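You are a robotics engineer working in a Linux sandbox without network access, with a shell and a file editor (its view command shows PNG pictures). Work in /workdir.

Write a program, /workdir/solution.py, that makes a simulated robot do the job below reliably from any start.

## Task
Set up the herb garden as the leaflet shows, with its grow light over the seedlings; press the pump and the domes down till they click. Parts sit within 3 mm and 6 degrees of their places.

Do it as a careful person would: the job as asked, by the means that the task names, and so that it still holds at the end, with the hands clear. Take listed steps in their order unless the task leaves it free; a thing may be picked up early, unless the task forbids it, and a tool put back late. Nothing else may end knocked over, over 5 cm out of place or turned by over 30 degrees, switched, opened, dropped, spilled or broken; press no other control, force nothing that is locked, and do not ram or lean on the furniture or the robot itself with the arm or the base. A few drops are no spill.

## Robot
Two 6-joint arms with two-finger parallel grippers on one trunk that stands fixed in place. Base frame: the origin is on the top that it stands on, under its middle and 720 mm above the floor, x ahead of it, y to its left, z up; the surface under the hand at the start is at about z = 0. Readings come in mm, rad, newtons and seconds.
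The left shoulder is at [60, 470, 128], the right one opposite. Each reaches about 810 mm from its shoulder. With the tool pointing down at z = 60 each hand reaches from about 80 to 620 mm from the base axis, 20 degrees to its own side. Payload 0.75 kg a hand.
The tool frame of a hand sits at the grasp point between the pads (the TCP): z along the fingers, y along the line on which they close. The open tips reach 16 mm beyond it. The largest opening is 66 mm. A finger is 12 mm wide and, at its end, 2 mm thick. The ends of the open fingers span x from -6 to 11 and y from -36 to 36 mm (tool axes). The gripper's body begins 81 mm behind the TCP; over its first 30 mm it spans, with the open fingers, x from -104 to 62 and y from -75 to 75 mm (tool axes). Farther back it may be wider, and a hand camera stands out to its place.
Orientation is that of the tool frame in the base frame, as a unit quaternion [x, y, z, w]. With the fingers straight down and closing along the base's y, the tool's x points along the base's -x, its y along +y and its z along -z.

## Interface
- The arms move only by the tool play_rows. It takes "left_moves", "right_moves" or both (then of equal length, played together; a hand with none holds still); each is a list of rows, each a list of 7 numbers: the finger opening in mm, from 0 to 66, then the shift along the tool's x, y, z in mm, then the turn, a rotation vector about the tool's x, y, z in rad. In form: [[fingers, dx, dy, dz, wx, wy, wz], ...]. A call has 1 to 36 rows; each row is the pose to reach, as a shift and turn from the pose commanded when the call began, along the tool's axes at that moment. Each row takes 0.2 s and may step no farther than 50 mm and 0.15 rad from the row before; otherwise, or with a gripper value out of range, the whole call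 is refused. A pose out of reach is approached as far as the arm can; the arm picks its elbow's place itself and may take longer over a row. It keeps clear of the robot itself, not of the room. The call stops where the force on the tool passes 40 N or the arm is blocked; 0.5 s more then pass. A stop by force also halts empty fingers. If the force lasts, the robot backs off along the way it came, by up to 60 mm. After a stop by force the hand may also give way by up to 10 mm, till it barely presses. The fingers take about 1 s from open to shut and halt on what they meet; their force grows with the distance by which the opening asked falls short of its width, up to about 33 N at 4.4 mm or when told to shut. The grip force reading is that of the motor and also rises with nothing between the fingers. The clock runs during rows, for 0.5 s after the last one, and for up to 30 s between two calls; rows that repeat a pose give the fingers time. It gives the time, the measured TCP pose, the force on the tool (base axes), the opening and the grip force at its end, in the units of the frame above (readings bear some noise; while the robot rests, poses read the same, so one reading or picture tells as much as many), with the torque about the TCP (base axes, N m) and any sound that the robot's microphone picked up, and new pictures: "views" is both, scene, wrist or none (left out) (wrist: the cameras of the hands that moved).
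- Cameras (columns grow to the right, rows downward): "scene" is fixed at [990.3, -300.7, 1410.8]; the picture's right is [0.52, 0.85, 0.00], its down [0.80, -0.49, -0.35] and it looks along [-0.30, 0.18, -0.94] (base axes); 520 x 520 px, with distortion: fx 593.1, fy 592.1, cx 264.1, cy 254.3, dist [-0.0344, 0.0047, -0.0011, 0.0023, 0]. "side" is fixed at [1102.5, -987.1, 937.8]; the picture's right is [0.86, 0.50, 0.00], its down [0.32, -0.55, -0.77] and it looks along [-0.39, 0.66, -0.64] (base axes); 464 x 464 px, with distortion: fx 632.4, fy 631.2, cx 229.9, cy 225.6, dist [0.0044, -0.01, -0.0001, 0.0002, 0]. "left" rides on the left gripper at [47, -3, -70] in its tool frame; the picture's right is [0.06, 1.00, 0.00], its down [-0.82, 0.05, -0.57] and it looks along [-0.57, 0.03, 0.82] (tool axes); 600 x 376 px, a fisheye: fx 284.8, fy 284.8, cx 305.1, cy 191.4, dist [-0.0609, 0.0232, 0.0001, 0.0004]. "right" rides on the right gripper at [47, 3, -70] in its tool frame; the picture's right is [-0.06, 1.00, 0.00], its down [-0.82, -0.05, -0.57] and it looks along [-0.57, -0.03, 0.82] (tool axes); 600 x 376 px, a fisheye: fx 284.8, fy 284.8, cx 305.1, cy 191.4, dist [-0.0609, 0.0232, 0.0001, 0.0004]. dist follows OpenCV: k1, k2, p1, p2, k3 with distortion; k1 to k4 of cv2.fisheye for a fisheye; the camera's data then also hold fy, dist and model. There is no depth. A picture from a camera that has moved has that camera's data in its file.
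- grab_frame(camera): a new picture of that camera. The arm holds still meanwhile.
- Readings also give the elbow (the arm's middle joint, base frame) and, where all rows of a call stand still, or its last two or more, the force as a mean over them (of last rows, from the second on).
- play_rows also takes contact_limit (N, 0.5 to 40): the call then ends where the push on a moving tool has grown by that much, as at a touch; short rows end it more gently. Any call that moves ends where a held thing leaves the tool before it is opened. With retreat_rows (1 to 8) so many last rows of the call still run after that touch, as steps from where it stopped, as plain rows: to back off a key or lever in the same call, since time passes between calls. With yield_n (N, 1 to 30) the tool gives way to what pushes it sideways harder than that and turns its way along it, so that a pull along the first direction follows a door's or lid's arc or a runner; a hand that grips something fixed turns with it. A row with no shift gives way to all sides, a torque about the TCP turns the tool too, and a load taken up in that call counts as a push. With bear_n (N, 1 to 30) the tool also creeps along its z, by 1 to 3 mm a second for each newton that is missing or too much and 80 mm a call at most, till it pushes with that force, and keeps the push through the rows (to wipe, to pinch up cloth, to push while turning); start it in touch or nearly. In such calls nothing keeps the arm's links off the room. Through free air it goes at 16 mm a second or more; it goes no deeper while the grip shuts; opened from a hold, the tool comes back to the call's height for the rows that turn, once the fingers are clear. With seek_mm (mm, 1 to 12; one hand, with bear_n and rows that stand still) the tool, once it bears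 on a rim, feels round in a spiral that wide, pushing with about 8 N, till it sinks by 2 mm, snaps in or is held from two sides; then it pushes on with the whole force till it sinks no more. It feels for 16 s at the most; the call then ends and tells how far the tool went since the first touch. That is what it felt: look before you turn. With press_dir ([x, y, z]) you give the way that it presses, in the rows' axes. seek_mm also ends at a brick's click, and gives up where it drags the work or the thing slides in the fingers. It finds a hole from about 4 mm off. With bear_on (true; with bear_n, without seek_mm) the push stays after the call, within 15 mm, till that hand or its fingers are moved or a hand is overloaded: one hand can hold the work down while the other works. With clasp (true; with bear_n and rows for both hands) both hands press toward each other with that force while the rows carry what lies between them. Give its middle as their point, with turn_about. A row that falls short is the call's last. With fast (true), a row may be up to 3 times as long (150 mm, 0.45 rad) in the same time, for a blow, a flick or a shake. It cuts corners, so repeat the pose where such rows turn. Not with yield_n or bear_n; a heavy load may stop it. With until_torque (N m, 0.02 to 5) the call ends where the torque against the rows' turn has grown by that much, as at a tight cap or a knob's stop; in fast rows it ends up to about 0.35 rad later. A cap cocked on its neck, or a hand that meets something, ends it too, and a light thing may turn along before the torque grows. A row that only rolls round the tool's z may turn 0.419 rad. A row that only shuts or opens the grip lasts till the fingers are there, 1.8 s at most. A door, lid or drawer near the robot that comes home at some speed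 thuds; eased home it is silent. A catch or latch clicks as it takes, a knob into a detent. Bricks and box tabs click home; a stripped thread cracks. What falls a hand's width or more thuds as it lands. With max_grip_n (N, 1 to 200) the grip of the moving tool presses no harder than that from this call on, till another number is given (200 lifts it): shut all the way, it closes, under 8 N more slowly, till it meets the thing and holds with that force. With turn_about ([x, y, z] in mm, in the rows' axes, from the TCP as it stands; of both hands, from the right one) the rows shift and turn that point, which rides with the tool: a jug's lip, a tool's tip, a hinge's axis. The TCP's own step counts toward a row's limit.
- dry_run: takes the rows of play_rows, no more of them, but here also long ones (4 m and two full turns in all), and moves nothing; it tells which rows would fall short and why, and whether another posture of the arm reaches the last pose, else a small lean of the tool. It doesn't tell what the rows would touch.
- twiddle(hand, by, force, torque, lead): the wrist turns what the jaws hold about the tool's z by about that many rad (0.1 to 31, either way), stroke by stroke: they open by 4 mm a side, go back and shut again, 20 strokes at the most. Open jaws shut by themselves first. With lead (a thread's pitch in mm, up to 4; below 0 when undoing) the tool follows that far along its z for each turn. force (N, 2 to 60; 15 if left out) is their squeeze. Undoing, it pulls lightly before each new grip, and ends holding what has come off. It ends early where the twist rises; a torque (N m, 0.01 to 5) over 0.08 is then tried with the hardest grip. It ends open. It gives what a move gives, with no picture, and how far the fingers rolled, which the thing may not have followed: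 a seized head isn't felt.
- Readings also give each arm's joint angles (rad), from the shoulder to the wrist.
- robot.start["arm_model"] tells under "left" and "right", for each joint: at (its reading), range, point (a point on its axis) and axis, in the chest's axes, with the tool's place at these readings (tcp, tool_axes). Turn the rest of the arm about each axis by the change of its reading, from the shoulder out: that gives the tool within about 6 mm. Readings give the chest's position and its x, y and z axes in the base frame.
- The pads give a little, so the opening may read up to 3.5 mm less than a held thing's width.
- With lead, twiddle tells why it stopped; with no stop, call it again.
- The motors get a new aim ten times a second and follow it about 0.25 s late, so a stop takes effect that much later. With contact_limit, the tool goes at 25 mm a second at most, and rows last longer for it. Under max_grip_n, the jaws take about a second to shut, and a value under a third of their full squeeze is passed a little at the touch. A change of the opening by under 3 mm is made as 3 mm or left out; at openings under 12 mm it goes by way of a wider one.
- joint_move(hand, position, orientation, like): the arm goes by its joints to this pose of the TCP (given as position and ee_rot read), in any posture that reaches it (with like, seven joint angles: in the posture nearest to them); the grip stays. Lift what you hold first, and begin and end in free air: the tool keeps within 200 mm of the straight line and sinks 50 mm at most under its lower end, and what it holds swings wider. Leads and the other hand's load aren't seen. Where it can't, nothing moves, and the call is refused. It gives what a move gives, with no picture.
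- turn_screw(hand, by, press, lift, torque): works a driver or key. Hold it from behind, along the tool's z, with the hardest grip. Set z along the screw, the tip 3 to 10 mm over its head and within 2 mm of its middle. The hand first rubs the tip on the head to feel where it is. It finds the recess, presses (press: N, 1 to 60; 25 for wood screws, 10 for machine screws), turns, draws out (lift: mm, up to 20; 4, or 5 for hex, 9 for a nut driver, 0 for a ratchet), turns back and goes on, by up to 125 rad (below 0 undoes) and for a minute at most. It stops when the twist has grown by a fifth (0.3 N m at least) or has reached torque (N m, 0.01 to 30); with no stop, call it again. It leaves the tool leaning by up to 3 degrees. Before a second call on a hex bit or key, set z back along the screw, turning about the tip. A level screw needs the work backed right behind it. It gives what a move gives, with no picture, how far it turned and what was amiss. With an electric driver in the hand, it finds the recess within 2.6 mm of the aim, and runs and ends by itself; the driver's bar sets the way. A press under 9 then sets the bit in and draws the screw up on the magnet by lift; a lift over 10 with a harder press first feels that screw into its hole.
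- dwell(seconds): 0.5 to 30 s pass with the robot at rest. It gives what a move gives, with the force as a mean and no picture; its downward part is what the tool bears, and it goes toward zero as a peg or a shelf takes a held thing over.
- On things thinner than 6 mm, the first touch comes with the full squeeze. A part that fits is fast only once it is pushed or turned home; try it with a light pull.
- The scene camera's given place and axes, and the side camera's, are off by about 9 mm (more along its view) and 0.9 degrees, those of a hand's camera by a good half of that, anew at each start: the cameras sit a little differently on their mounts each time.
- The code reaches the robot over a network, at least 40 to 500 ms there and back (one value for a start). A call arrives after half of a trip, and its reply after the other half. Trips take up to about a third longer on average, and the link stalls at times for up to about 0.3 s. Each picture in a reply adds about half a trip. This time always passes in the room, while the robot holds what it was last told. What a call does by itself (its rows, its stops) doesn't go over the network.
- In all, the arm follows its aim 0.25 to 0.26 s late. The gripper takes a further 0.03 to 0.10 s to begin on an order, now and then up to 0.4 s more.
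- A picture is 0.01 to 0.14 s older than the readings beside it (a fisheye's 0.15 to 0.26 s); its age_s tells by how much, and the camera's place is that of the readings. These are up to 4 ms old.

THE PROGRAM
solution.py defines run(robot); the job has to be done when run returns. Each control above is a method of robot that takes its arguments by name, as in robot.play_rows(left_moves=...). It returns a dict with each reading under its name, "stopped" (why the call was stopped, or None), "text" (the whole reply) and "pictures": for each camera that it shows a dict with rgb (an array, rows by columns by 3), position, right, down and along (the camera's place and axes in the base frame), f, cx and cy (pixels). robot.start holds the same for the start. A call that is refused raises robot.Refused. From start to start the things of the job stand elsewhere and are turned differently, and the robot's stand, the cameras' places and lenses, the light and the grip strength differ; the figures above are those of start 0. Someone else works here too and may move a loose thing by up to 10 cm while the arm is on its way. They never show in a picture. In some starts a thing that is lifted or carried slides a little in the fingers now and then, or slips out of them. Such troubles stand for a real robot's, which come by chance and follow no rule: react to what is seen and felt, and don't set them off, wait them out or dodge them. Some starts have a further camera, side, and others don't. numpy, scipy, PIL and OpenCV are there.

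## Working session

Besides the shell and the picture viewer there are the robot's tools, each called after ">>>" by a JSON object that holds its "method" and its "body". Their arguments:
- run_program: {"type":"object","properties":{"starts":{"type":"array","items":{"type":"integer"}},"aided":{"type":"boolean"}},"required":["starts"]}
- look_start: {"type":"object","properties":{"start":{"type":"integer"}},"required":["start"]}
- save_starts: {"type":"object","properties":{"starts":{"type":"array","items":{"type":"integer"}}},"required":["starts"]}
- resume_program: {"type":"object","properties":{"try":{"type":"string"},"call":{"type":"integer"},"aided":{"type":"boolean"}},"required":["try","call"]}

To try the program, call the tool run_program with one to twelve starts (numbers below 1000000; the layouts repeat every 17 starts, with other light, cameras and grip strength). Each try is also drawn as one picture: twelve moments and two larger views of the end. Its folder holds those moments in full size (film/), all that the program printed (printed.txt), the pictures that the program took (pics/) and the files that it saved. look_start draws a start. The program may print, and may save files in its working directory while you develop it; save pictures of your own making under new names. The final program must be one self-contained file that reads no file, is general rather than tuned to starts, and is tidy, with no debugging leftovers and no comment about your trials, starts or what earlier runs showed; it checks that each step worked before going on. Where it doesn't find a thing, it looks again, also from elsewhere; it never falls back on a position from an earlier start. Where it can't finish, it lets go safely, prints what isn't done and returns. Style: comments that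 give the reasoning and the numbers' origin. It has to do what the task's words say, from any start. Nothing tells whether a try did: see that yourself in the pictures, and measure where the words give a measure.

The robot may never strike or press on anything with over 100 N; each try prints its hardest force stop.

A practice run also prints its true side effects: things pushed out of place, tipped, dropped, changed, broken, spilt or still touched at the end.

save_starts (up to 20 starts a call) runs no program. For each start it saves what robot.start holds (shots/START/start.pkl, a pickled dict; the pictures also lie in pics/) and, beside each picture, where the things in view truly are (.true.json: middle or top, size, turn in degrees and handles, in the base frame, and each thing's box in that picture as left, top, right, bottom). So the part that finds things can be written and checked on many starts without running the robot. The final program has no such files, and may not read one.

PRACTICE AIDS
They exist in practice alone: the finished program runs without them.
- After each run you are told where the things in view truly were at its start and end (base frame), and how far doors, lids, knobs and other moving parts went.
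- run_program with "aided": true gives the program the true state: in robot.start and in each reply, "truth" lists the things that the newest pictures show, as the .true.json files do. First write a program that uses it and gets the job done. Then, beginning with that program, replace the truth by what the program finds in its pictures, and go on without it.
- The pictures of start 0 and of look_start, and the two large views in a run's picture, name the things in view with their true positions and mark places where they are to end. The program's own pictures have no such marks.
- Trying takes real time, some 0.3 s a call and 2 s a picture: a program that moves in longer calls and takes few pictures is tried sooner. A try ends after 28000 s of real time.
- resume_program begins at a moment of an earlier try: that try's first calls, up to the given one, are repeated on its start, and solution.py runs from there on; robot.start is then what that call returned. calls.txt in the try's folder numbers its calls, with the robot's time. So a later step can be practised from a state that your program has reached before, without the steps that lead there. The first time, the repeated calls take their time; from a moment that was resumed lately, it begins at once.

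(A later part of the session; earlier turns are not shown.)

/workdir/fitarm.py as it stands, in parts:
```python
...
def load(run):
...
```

```bash
mkdir -p /workdir/src; cd /workdir; cat > src/10_geometry.py <<'EOF'
"""Set up the herb garden as its leaflet shows.

Units are mm, radians and newtons; poses are 4 x 4 matrices in the base frame.
"""
import itertools

import cv2
import numpy as np
from scipy.spatial.transform import Rotation

DEG = np.pi / 180
X, Y, Z = np.eye(3)


class Trouble(Exception):
    """A step did not work out; the text says which."""


# ---------------------------------------------------------------- geometry

def rot_x(a):
    c, s = np.cos(a), np.sin(a)
    return np.array([[1.0, 0, 0], [0, c, -s], [0, s, c]])


def rot_y(a):
    c, s = np.cos(a), np.sin(a)
    return np.array([[c, 0, s], [0, 1.0, 0], [-s, 0, c]])


def rot_z(a):
    c, s = np.cos(a), np.sin(a)
    return np.array([[c, -s, 0], [s, c, 0], [0, 0, 1.0]])


def turn(vector):
    """The rotation matrix of a rotation vector."""
    return cv2.Rodrigues(np.array(vector, float))[0]


def turn_of(matrix):
    """The rotation vector of a rotation matrix."""
    return Rotation.from_matrix(matrix).as_rotvec()


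def pose(place=(0, 0, 0), axes=None):
    result = np.eye(4)
    result[:3, 3] = place
    if axes is not None:
        result[:3, :3] = axes
    return result


def inverse(frame):
    return pose(-frame[:3, :3].T @ frame[:3, 3], frame[:3, :3].T)


def apply(frame, points):
    return np.asarray(points, float) @ frame[:3, :3].T + frame[:3, 3]


def local(frame, points):
    return (np.asarray(points, float) - frame[:3, 3]) @ frame[:3, :3]


def shifted(frame, shift):
    return pose(frame[:3, 3] + shift, frame[:3, :3])


def twisted(frame, twist):
    """The frame turned about its own origin by twist[:3] and moved by twist[3:] (base axes)."""
    return pose(frame[:3, 3] + twist[3:], turn(twist[:3]) @ frame[:3, :3])


def twist_to(start, goal):
    return np.r_[turn_of(goal[:3, :3] @ start[:3, :3].T), goal[:3, 3] - start[:3, 3]]


def norm(vectors):
    return np.sqrt(np.sum(np.square(vectors), axis=-1))


def unit(vectors):
    vectors = np.asarray(vectors, float)
    return vectors / (norm(vectors)[..., None] + 1e-12)


def angle_between(a, b):
    return np.arccos(np.clip(np.sum(unit(a) * unit(b), axis=-1), -1, 1))


def cross_matrix(v):
    zero = np.zeros(v.shape[:-1])
    x, y, z = v[..., 0], v[..., 1], v[..., 2]
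    return np.stack([zero, -z, y, z, zero, -x, -y, x, zero], -1).reshape(v.shape + (3,))


def hand_axes(heading, lean, roll=0.0):
    """Tool axes with the fingers leaning from straight down toward the heading."""
    return rot_z(heading) @ rot_y(np.pi - lean) @ rot_z(roll)


# -------------------------------------------------------------- kinematics
# Link lengths and joint ranges are those of robot.start["arm_model"]. The six angles used here
# are waist, shoulder, elbow, forearm roll, wrist pitch and wrist roll; the left arm reports
# waist and rolls with the opposite sign.

SIDES = ("left", "right")
SHOULDER = {"left": np.array([60.0, 470, 128]), "right": np.array([60.0, -470, 128])}
UPPER_ARM = np.array([59.55, 0, 300])
UPPER_LENGTH, FOREARM, HAND = norm(UPPER_ARM), 300.0, 200.0
CRANK = np.arctan2(UPPER_ARM[0], UPPER_ARM[2])
JOINT_LOW = np.array([-3.05, -1.81, 0.03, -3.05, -1.83, -3.05])
JOINT_HIGH = np.array([3.05, 1.22, 3.10, 3.05, 2.19, 3.05])


def chain(side, q):
    """The tool's pose, and a point on each joint's axis with that axis."""
    base = SHOULDER[side]
    waist = rot_z(q[0])
    elbow = base + waist @ rot_y(q[1]) @ UPPER_ARM
    forearm = waist @ rot_y(q[1] + q[2])
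    wrist = elbow + forearm[:, 2] * FOREARM
    rolled = forearm @ rot_z(q[3])
    tool = rolled @ rot_y(q[4]) @ rot_z(q[5])
    points = np.array([base, base, elbow, elbow, wrist, wrist])
    axes = np.array([Z, waist[:, 1], waist[:, 1], forearm[:, 2], rolled[:, 1], tool[:, 2]])
    return pose(wrist + tool[:, 2] * HAND, tool), points, axes


def forward(side, q):
    return chain(side, q)[0]


def joints_for(side, tools):
    """Joint angles (elbow up, wrist bent down) for one tool pose or a stack; NaN out of reach."""
    axes = tools[..., :3, :3]
    wrist = tools[..., :3, 3] - axes[..., 2] * HAND - SHOULDER[side]
    cosine = (np.sum(wrist ** 2, -1) - UPPER_LENGTH ** 2 - FOREARM ** 2) / (2 * UPPER_LENGTH * FOREARM)
    bend = np.arccos(np.where(np.abs(cosine) <= 1, cosine, np.nan))
    waist = np.arctan2(wrist[..., 1], wrist[..., 0])
    shoulder = (np.arctan2(norm(wrist[..., :2]), wrist[..., 2]) - CRANK
                - np.arctan2(FOREARM * np.sin(bend), UPPER_LENGTH + FOREARM * np.cos(bend)))
    slope = shoulder + bend + CRANK
    cw, sw, cs, ss = np.cos(waist), np.sin(waist), np.cos(slope), np.sin(slope)
    forearm = np.stack([cw * cs, sw * cs, -ss, -sw, cw, 0 * cw, cw * ss, sw * ss, cs], -1)
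    m = forearm.reshape(axes.shape) @ axes
    return np.stack([waist, shoulder, bend + CRANK, np.arctan2(m[..., 1, 2], m[..., 0, 2]),
                     np.arccos(np.clip(m[..., 2, 2], -1, 1)), np.arctan2(m[..., 2, 1], -m[..., 2, 0])], -1)
EOF
cat > src/20_camera.py <<'EOF'


# ----------------------------------------------------------------- cameras

class View:
    """One picture with its lens and the camera's pose (axes: right, down, along)."""

    def __init__(self, name, picture):
        self.name = name
        self.rgb = picture["rgb"]
        self.focal = np.array([picture["f"], picture.get("fy", picture["f"])])
        self.centre = np.array([picture["cx"], picture["cy"]])
        self.dist = np.r_[picture.get("dist", []), np.zeros(5)]
        self.fisheye = picture.get("model") == "fisheye"
        axes = np.array([picture["right"], picture["down"], picture["along"]]).T
        self.pose = pose(picture["position"], Rotation.from_matrix(axes).as_matrix())
        self.q = None          # a hand camera's joint readings, tool pose and finger opening
        self.tool = None
        self.opening = None
        self.cache = {}

    @property
    def place(self):
        return self.pose[:3, 3]

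    def _stretch(self, angle):
        k, square = self.dist, angle * angle
        return 1 + square * (k[0] + square * (k[1] + square * (k[2] + square * k[3])))

    def pixels_of(self, seen):
        """Pixels of points given in the camera's axes."""
        if self.fisheye:
            radius = norm(seen[..., :2]) + 1e-9
            angle = np.arctan2(radius, seen[..., 2])
            return seen[..., :2] * (angle * self._stretch(angle) / radius)[..., None] * self.focal + self.centre
        k = self.dist
        depth = np.maximum(seen[..., 2], 1e-6)
        x, y = np.clip(seen[..., 0] / depth, -2, 2), np.clip(seen[..., 1] / depth, -2, 2)
        square = x * x + y * y
        gain = 1 + square * (k[0] + square * (k[1] + square * k[4]))
        return np.stack([x * gain + 2 * k[2] * x * y + k[3] * (square + 2 * x * x),
                         y * gain + k[2] * (square + 2 * y * y) + 2 * k[3] * x * y], -1) * self.focal + self.centre

    def project(self, points):
        return self.pixels_of(local(self.pose, points))

    def bearings(self, pixels):
        """Unit rays through pixels, in the camera's axes."""
        flat = (np.asarray(pixels, float) - self.centre) / self.focal
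        if self.fisheye:
            radius = norm(flat) + 1e-9
            angle = radius
            for _ in range(8):
                angle = radius / self._stretch(angle)
            return np.concatenate([flat * (np.sin(angle) / radius)[..., None], np.cos(angle)[..., None]], -1)
        ray = np.concatenate([flat, np.ones(flat.shape[:-1] + (1,))], -1)
        for _ in range(6):
            ray[..., :2] += flat - (self.pixels_of(ray) - self.centre) / self.focal
        return unit(ray)

    def rays(self, pixels):
        return self.bearings(pixels) @ self.pose[:3, :3].T

    def at_height(self, pixels, height):
        rays = self.rays(pixels)
        return self.place + rays * ((height - self.place[2]) / rays[..., 2])[..., None]
EOF
cat > src/30_calibration.py <<'EOF'


# ------------------------------------------------------------- calibration
# The joints' zeros are off by a degree or two and a hand camera sits some millimetres off its
# given place, but both stay the same during a run. They are found by bundle adjustment: features
# of the room, seen from many postures, must each stay in one place.

def features(view, free):
    """Bearings and RootSIFT descriptors of the picture's features where the mask is free."""
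    grey = cv2.cvtColor(view.rgb, cv2.COLOR_RGB2GRAY)
    keys, codes = cv2.SIFT_create(900, contrastThreshold=0.012).detectAndCompute(grey, free.astype(np.uint8))
    if len(keys) < 2:
        return np.zeros((0, 3)), np.zeros((0, 128), np.float32)
    pixels = np.array([key.pt for key in keys]) - 0.25      # OpenCV's SIFT reports a quarter pixel too far
    return view.bearings(pixels), np.sqrt(codes / codes.sum(1, keepdims=True))


def matches(view_a, found_a, view_b, found_b):
    """Index pairs of features that look alike and fit one motion of the camera."""
    if min(len(found_a[0]), len(found_b[0])) < 15:
        return []
    likeness = found_a[1] @ found_b[1].T
    a = np.arange(len(likeness))
    b = likeness.argmax(1)
    second, best = np.partition(likeness, -2, axis=1)[:, -2:].T
    keep = (likeness.argmax(0)[b] == a) & (1 - best < 0.6 * (1 - second))
    a, b = a[keep], b[keep]
    ray_a, ray_b = found_a[0][a], found_b[0][b]
    plane = unit(np.cross(view_b.place - view_a.place, ray_a @ view_a.pose[:3, :3].T))
    # The readings are good to some degrees, which bounds how far a match lies off its epipolar plane.
    keep = (np.abs(np.sum(plane * (ray_b @ view_b.pose[:3, :3].T), 1)) < 0.2) & (ray_a[:, 2] > 0.3) & (ray_b[:, 2] > 0.3)
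    a, b, ray_a, ray_b = a[keep], b[keep], ray_a[keep], ray_b[keep]
    if len(a) < 12:
        return []
    _, fits = cv2.findEssentialMat(ray_a[:, :2] / ray_a[:, 2:], ray_b[:, :2] / ray_b[:, 2:], np.eye(3),
                                   cv2.RANSAC, 0.99, 0.005, 300)
    if fits is None or np.count_nonzero(fits) < 11:
        return []
    return list(zip(a[fits[:, 0] > 0], b[fits[:, 0] > 0]))


def feature_tracks(views, found):
    """Lists of (view, feature) that show one and the same point."""
    parent = {}

    def root(node):
        while parent.setdefault(node, node) != node:
            node = parent[node]
        return node

    for i, j in itertools.combinations(range(len(views)), 2):
        if views[i].pose[:3, 2] @ views[j].pose[:3, 2] > 0.3:
            for a, b in matches(views[i], found[i], views[j], found[j]):
                parent[root((i, a))] = root((j, b))
    groups = {}
    for node in list(parent):
        groups.setdefault(root(node), []).append(node)
    return [group for group in groups.values() if len({i for i, _ in group}) == len(group)]


def camera_and_slopes(side, q, mount, error):
    """A hand camera's pose for an arm's twelve errors (joints, mount), and its slopes by them."""
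    tool, points, axes = chain(side, q + error[:6])
    camera = tool @ twisted(mount, error[6:])
    slopes = np.zeros((6, 12))
    slopes[:3, :6] = axes.T
    slopes[3:, :6] = np.cross(axes, camera[:3, 3] - points).T
    slopes[:3, 6:9] = slopes[3:, 9:] = tool[:3, :3]
    return camera, slopes


def adjust(views, found, mounts):
    """Each arm's twelve errors, and how unsure they leave a point just ahead of its camera (mm)."""
    tracks = feature_tracks(views, found)
    if len(tracks) < 100:
        raise Trouble("the hand cameras see too little to calibrate the arms")
    n, m = len(views), len(tracks)
    view_of = np.array([i for track in tracks for i, _ in track])
    point_of = np.array([k for k, track in enumerate(tracks) for _ in track])
    seen = np.array([found[i][0][f] for track in tracks for i, f in track])
    sideways = unit(np.cross(seen, Y))
    across = np.stack([sideways, np.cross(seen, sideways)], 1)
    # A point is a direction and an inverse distance from its first camera, so that far ones are no trouble.
    anchor = np.array([views[track[0][0]].place for track in tracks])
    direction = np.array([views[i].pose[:3, :3] @ found[i][0][f] for (i, f), *_ in tracks])
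    nearness = np.full(m, 1 / 1500)
    # Unknowns: both arms' errors, then each picture's own small error from the readings' noise.
    spread = np.r_[np.tile([1.5 * DEG] * 6 + [0.6 * DEG] * 3 + [5] * 3, 2), np.tile([0.06 * DEG] * 3 + [0.3] * 3, n)]
    errors = np.zeros(len(spread))
    for step in range(24):
        tolerance = max(0.9, 20 * 0.78 ** step) / views[0].focal[0]
        cameras, slopes = np.zeros((n, 4, 4)), np.c_[np.zeros((6 * n, 24)), np.eye(6 * n)]
        for i, view in enumerate(views):
            first = 12 * SIDES.index(view.name)
            camera, slopes[6 * i:6 * i + 6, first:first + 12] = camera_and_slopes(
                view.name, view.q, mounts[view.name], errors[first:first + 12])
            cameras[i] = twisted(camera, errors[24 + 6 * i:30 + 6 * i])
        base = anchor[point_of] - cameras[view_of, :3, 3]
        ray = direction[point_of] + nearness[point_of, None] * base
        by_ray = across @ cameras[view_of, :3, :3].transpose(0, 2, 1) / norm(ray)[:, None, None]
        miss = (by_ray @ ray[:, :, None])[:, :, 0]
        by_end = by_ray - (by_ray @ unit(ray)[:, :, None]) * unit(ray)[:, None, :]
        swing = unit(np.cross(direction, [0.1, 0.2, 1]))
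        swings = np.stack([swing, np.cross(direction, swing)], 2)
        root = (2 / tolerance / (1 + (norm(miss) / tolerance) ** 2))[:, None, None]
        by_camera = root * np.concatenate([by_ray @ cross_matrix(ray), -by_end * nearness[point_of, None, None]], 2)
        by_point = root * np.concatenate([by_end @ swings[point_of], by_end @ base[:, :, None]], 2)
        miss = root * miss[:, :, None]
        point_info, point_pull = np.tile(np.diag([10, 10, 1e5]), (m, 1, 1)), np.zeros((m, 3, 1))
        np.add.at(point_info, point_of, by_point.transpose(0, 2, 1) @ by_point)
        np.add.at(point_pull, point_of, by_point.transpose(0, 2, 1) @ miss)
        info, pull = np.zeros((n, n, 6, 6)), np.zeros((n, 6, 1))
        np.add.at(info, (view_of, view_of), by_camera.transpose(0, 2, 1) @ by_camera)
        np.add.at(pull, view_of, by_camera.transpose(0, 2, 1) @ miss)
        # The points are eliminated (Schur complement), which leaves a small system.
        whiten = np.linalg.inv(np.linalg.cholesky(point_info))
        link = np.zeros((m, n, 3, 6))
        link[point_of, view_of] = whiten[point_of] @ by_point.transpose(0, 2, 1) @ by_camera
        link = link.transpose(0, 2, 1, 3).reshape(3 * m, 6 * n)
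        point_pull = (whiten @ point_pull).ravel()
        info = slopes.T @ (info.transpose(0, 2, 1, 3).reshape(6 * n, 6 * n) - link.T @ link) @ slopes + np.diag(spread ** -2.0)
        pull = slopes.T @ (pull.ravel() - link.T @ point_pull) + errors / spread ** 2
        change = -np.linalg.solve(info, pull) * (step >= 2)     # at first the points settle alone
        errors += change
        moved = -(whiten.transpose(0, 2, 1) @ (point_pull + link @ (slopes @ change)).reshape(m, 3, 1))
        direction = unit(direction + (swings @ moved[:, :2])[:, :, 0])
        nearness = np.clip(nearness + moved[:, 2, 0], 1e-5, 1 / 60)
    doubt = np.linalg.inv(info)[:24, :24]
    unsure = 0.0
    for i in range(n):
        twist = slopes[6 * i:6 * i + 6, :24]
        ahead = twist[3:] - cross_matrix(100 * cameras[i, :3, 2]) @ twist[:3]
        unsure = max(unsure, np.sqrt(np.trace(ahead @ doubt @ ahead.T)))
    return {"left": errors[:12], "right": errors[12:24]}, unsure
EOF
cat > build.py <<'EOF'
import glob,sys
src=''.join(open(f).read() for f in sorted(glob.glob('/workdir/src/*.py')))
open('/workdir/core.py','w').write(src)
if len(sys.argv)>1:
    dev='' if sys.argv[1]=='final' else '\n\n'+open('/workdir/dev.py').read()+('' if sys.argv[1]=='dev' else '\n\n'+open(sys.argv[1]).read())
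    open('/workdir/solution.py','w').write(src+dev)
EOF
python3 build.py; cat > tcal.py <<'EOF'
from core import *
import pickle,time,sys
np.set_printoptions(linewidth=200,suppress=True,precision=2)
M={'left':pose([47.5,-2.64,-69.5],turn(np.radians([-28.08,-26.44,83.63]))),'right':pose([46.6,3.3,-70.2],turn(np.radians([-26.88,-28.52,90.2])))}
for run in ['runs/003_start13','runs/003_start7','runs/003_start9']:
    L=pickle.load(open(run+'/log.pkl','rb')); B=pickle.load(open(run+'/ba.pkl','rb'))
    V=[]
    for e in L:
        s=e['side']; o=e['out']
        if s and s in o['pictures']:
            v=View(s,o['pictures'][s]); v.q=(joints_for(s,pose(o[s+'_position'],Rotation.from_quat(o[s+'_ee_rot']).as_matrix()))+joints_for(s,v.pose@inverse(M[s])))/2; V.append(v)
    del L
    t=time.time(); F=[features(v,B['masks'][v.name]>0) for v in V]; print('feat',(time.time()-t)/len(V))
    ref,u=adjust(V[::2],F[::2],M); print(run,u)
    for s in SIDES: print('  ',ref[s]*([1/DEG]*9+[1]*3))
    rng=np.random.default_rng(0)
    for n in(7,10,10,13):
        idx=np.r_[rng.choice([i for i,v in enumerate(V) if v.name=='left'],n,False),rng.choice([i for i,v in enumerate(V) if v.name=='right'],n,False)]
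        t=time.time(); e,u=adjust([V[i] for i in idx],[F[i] for i in idx],M)
        o=''
        for s in SIDES:
            q=joints_for(s,pose([480,100*(1 if s=='left' else -1),60],hand_axes(-.7*(1 if s=='left' else -1),.3)))
            o+=f' {s} tool {twist_to(forward(s,q+ref[s][:6]),forward(s,q+e[s][:6]))*([1/DEG]*3+[1]*3)} mount {(e[s]-ref[s])[9:]}'
        print(n,'u %.2f t %.1f'%(u,time.time()-t),o)
EOF
OMP_NUM_THREADS=1 timeout 500 python3 tcal.py
```

```text
feat 0.0632959057303036
runs/003_start13 0.6583658566764704
   [ 0.03  0.08  0.09 -0.7  -2.84 -1.56 -0.27 -0.26 -0.24  0.73 -1.03 -4.42]
   [ 0.13  0.2   0.26 -1.03 -2.22  1.18 -0.11 -0.05  0.14 -7.83  3.48 11.21]
7 u 1.89 t 0.5  left tool [ 0.08 -0.08  0.09  0.6   0.54 -1.42] mount [ 0.2  -0.06 -0.27] right tool [ 0.02 -0.    0.01  1.34 -0.06 -1.05] mount [0.27 0.59 0.59]
10 u 1.15 t 1.3  left tool [ 0.04 -0.02  0.05  0.66  0.61 -1.19] mount [ 0.21 -0.48 -0.2 ] right tool [-0.01 -0.07  0.04  1.02  0.7  -0.32] mount [-0.09 -0.13  0.28]
10 u 1.51 t 1.0  left tool [ 0.04 -0.05 -0.05 -0.64  0.5   0.72] mount [-0.62 -0.38  1.65] right tool [ 0.05  0.01 -0.06  0.51 -0.21 -0.05] mount [ 0.34 -0.33 -0.48]
13 u 0.88 t 1.8  left tool [ 0.06  0.05  0.06 -0.    0.66 -0.63] mount [ 0.11 -0.18 -0.4 ] right tool [-0.01  0.02  0.03  0.13 -0.1  -0.38] mount [ 0.33 -0.05 -0.01]
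feat 0.06343416606678683
runs/003_start7 0.7098505657481462
   [-1.59  0.15 -0.53  1.89 -2.3  -2.54 -0.45  0.35 -0.4   0.14 -0.96  5.55]
   [-1.02 -0.4   0.07  0.69  0.74 -2.28  0.1  -0.02 -0.38 -4.76  0.54 -4.73]
7 u 2.12 t 0.7  left tool [ 0.07 -0.06 -0.12 -0.04 -1.74 -0.36] mount [-0.31 -0.27 -0.86] right tool [ 0.3   0.02 -0.11 -0.88  0.63  2.58] mount [0.25 0.32 0.36]
10 u 1.44 t 1.2  left tool [ 0.04  0.11  0.11  0.2   0.51 -0.58] mount [ 0.28 -0.4  -0.85] right tool [ 0.15  0.07  0.06 -0.85  2.17 -0.31] mount [0.45 0.2  0.76]
10 u 1.48 t 1.2  left tool [-0.13  0.05  0.22  1.13  0.6   1.23] mount [ 0.03 -0.67  0.49] right tool [ 0.   -0.1   0.15  0.08  0.44  0.5 ] mount [-0.22 -0.55 -0.25]
13 u 1.03 t 2.0  left tool [ 0.07  0.04 -0.08 -0.29 -0.26 -0.16] mount [ 0.01 -0.34 -0.78] right tool [ 0.19  0.03 -0.11 -0.38  0.86  1.01] mount [0.19 0.07 0.46]
feat 0.05200024212107939
runs/003_start9 0.6903763871030023
   [-0.68  0.06 -0.24  0.74  0.28 -0.75 -0.   -0.83 -0.16  4.98  2.82  1.22]
   [-0.41 -0.2   0.38  0.31  1.39  0.85 -0.02 -0.3   0.15 -1.89 -1.65  1.97]
7 u 1.81 t 0.7  left tool [-0.16 -0.04 -0.01  0.98 -0.38 -0.73] mount [ 0.01  0.38 -0.42] right tool [-0.06  0.07  0.03  0.56  0.36  0.9 ] mount [-0.2  -0.05 -0.14]
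10 u 1.17 t 1.6  left tool [-0.03 -0.02 -0.1   0.24  0.37 -0.57] mount [-0.07 -0.04  1.1 ] right tool [-0.03  0.02 -0.05  0.15 -0.42 -0.36] mount [ 0.04 -0.3   0.96]
10 u 1.24 t 1.5  left tool [ 0.07 -0.03 -0.07  0.34 -0.77  1.2 ] mount [-0.56 -0.19  1.73] right tool [ 0.   -0.05 -0.04 -0.2  -0.31  0.08] mount [-0.16  0.01 -0.03]
13 u 0.93 t 2.4  left tool [-0.13  0.08  0.09  0.35  0.51 -2.03] mount [ 0.38 -0.06  0.08] right tool [-0.15  0.08  0.04  0.4  -0.43 -1.96] mount [ 0.57 -0.1  -0.54]
```

```bash
cd /workdir && ls -la . src runs view | head -120 && cat build.py
```

```text
.:
total 104
drwxr-xr-x  9 agent agent  4096 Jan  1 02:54 .
drwxr-xr-x 22 root  root   4096 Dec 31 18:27 ..
drwxr-xr-x  2 agent agent  4096 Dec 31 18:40 __pycache__
-rw-r--r--  1 agent agent  5395 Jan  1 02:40 ba.py
-rw-r--r--  1 agent agent   346 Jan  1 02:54 build.py
-rw-r--r--  1 agent agent 15394 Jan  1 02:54 core.py
-rw-r--r--  1 agent agent  2509 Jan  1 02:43 fit2.py
-rw-r--r--  1 agent agent   712 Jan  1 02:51 fit3.py
-rw-r--r--  1 agent agent  1611 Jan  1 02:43 fitarm.py
-rw-r--r--  1 agent agent  1007 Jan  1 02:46 fric.py
-rw-r--r--  1 agent agent  1823 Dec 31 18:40 kin.py
-rw-r--r--  1 agent agent   783 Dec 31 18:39 mont.py
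drwxr-xr-x  2 agent agent  4096 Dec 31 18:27 pics
drwxr-xr-x  8 agent agent  4096 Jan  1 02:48 runs
drwxr-xr-x 19 agent agent  4096 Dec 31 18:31 shots
-rw-r--r--  1 agent agent  2325 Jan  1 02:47 solution.py
drwxr-xr-x  2 agent agent  4096 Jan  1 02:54 src
drwxr-xr-x  3 agent agent  4096 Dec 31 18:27 start0
-rw-r--r--  1 agent agent  1521 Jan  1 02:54 tcal.py
drwxr-xr-x  2 agent agent  4096 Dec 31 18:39 view
-rw-r--r--  1 agent agent  1563 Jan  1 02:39 vis.py

runs:
total 32
drwxr-xr-x 8 agent agent 4096 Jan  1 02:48 .
drwxr-xr-x 9 agent agent 4096 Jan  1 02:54 ..
drwxr-xr-x 4 agent agent 4096 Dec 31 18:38 002_start0
drwxr-xr-x 4 agent agent 4096 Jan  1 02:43 003_start13
drwxr-xr-x 4 agent agent 4096 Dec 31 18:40 003_start3
drwxr-xr-x 4 agent agent 4096 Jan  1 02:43 003_start7
drwxr-xr-x 4 agent agent 4096 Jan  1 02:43 003_start9
drwxr-xr-x 4 agent agent 4096 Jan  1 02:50 004_start7

src:
total 28
drwxr-xr-x 2 agent agent 4096 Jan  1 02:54 .
drwxr-xr-x 9 agent agent 4096 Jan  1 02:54 ..
-rw-r--r-- 1 agent agent 4911 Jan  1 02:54 10_geometry.py
-rw-r--r-- 1 agent agent 2898 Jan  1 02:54 20_camera.py
-rw-r--r-- 1 agent agent 7585 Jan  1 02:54 30_calibration.py

view:
total 64016
drwxr-xr-x 2 agent agent    4096 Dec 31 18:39 .
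drwxr-xr-x 9 agent agent    4096 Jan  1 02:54 ..
-rw-r--r-- 1 agent agent 2868897 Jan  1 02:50 a.png
-rw-r--r-- 1 agent agent 4207647 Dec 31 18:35 all0.png
-rw-r--r-- 1 agent agent 4227084 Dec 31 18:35 all1.png
-rw-r--r-- 1 agent agent 3590201 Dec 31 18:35 all2.png
-rw-r--r-- 1 agent agent 3042790 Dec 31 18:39 b.png
-rw-r--r-- 1 agent agent 2678576 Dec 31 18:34 s0.png
-rw-r--r-- 1 agent agent 3017751 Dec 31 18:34 s1.png
-rw-r--r-- 1 agent agent 2844268 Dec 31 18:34 s10.png
-rw-r--r-- 1 agent agent 2719019 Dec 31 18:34 s11.png
-rw-r--r-- 1 agent agent 2929729 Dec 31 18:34 s12.png
-rw-r--r-- 1 agent agent 2617436 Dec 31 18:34 s13.png
-rw-r--r-- 1 agent agent 2880808 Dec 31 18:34 s14.png
-rw-r--r-- 1 agent agent 2860996 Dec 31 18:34 s15.png
-rw-r--r-- 1 agent agent 2853443 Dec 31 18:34 s16.png
-rw-r--r-- 1 agent agent 2896753 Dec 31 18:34 s2.png
-rw-r--r-- 1 agent agent 2988993 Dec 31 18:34 s3.png
-rw-r--r-- 1 agent agent 2797552 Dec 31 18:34 s4.png
-rw-r--r-- 1 agent agent 2612238 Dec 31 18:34 s5.png
-rw-r--r-- 1 agent agent 2590250 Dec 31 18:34 s6.png
-rw-r--r-- 1 agent agent 2857243 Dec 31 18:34 s7.png
-rw-r--r-- 1 agent agent 2727311 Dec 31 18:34 s8.png
-rw-r--r-- 1 agent agent 2691409 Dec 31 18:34 s9.png
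import glob,sys
src=''.join(open(f).read() for f in sorted(glob.glob('/workdir/src/*.py')))
open('/workdir/core.py','w').write(src)
if len(sys.argv)>1:
    dev='' if sys.argv[1]=='final' else '\n\n'+open('/workdir/dev.py').read()+('' if sys.argv[1]=='dev' else '\n\n'+open(sys.argv[1]).read())
    open('/workdir/solution.py','w').write(src+dev)
```

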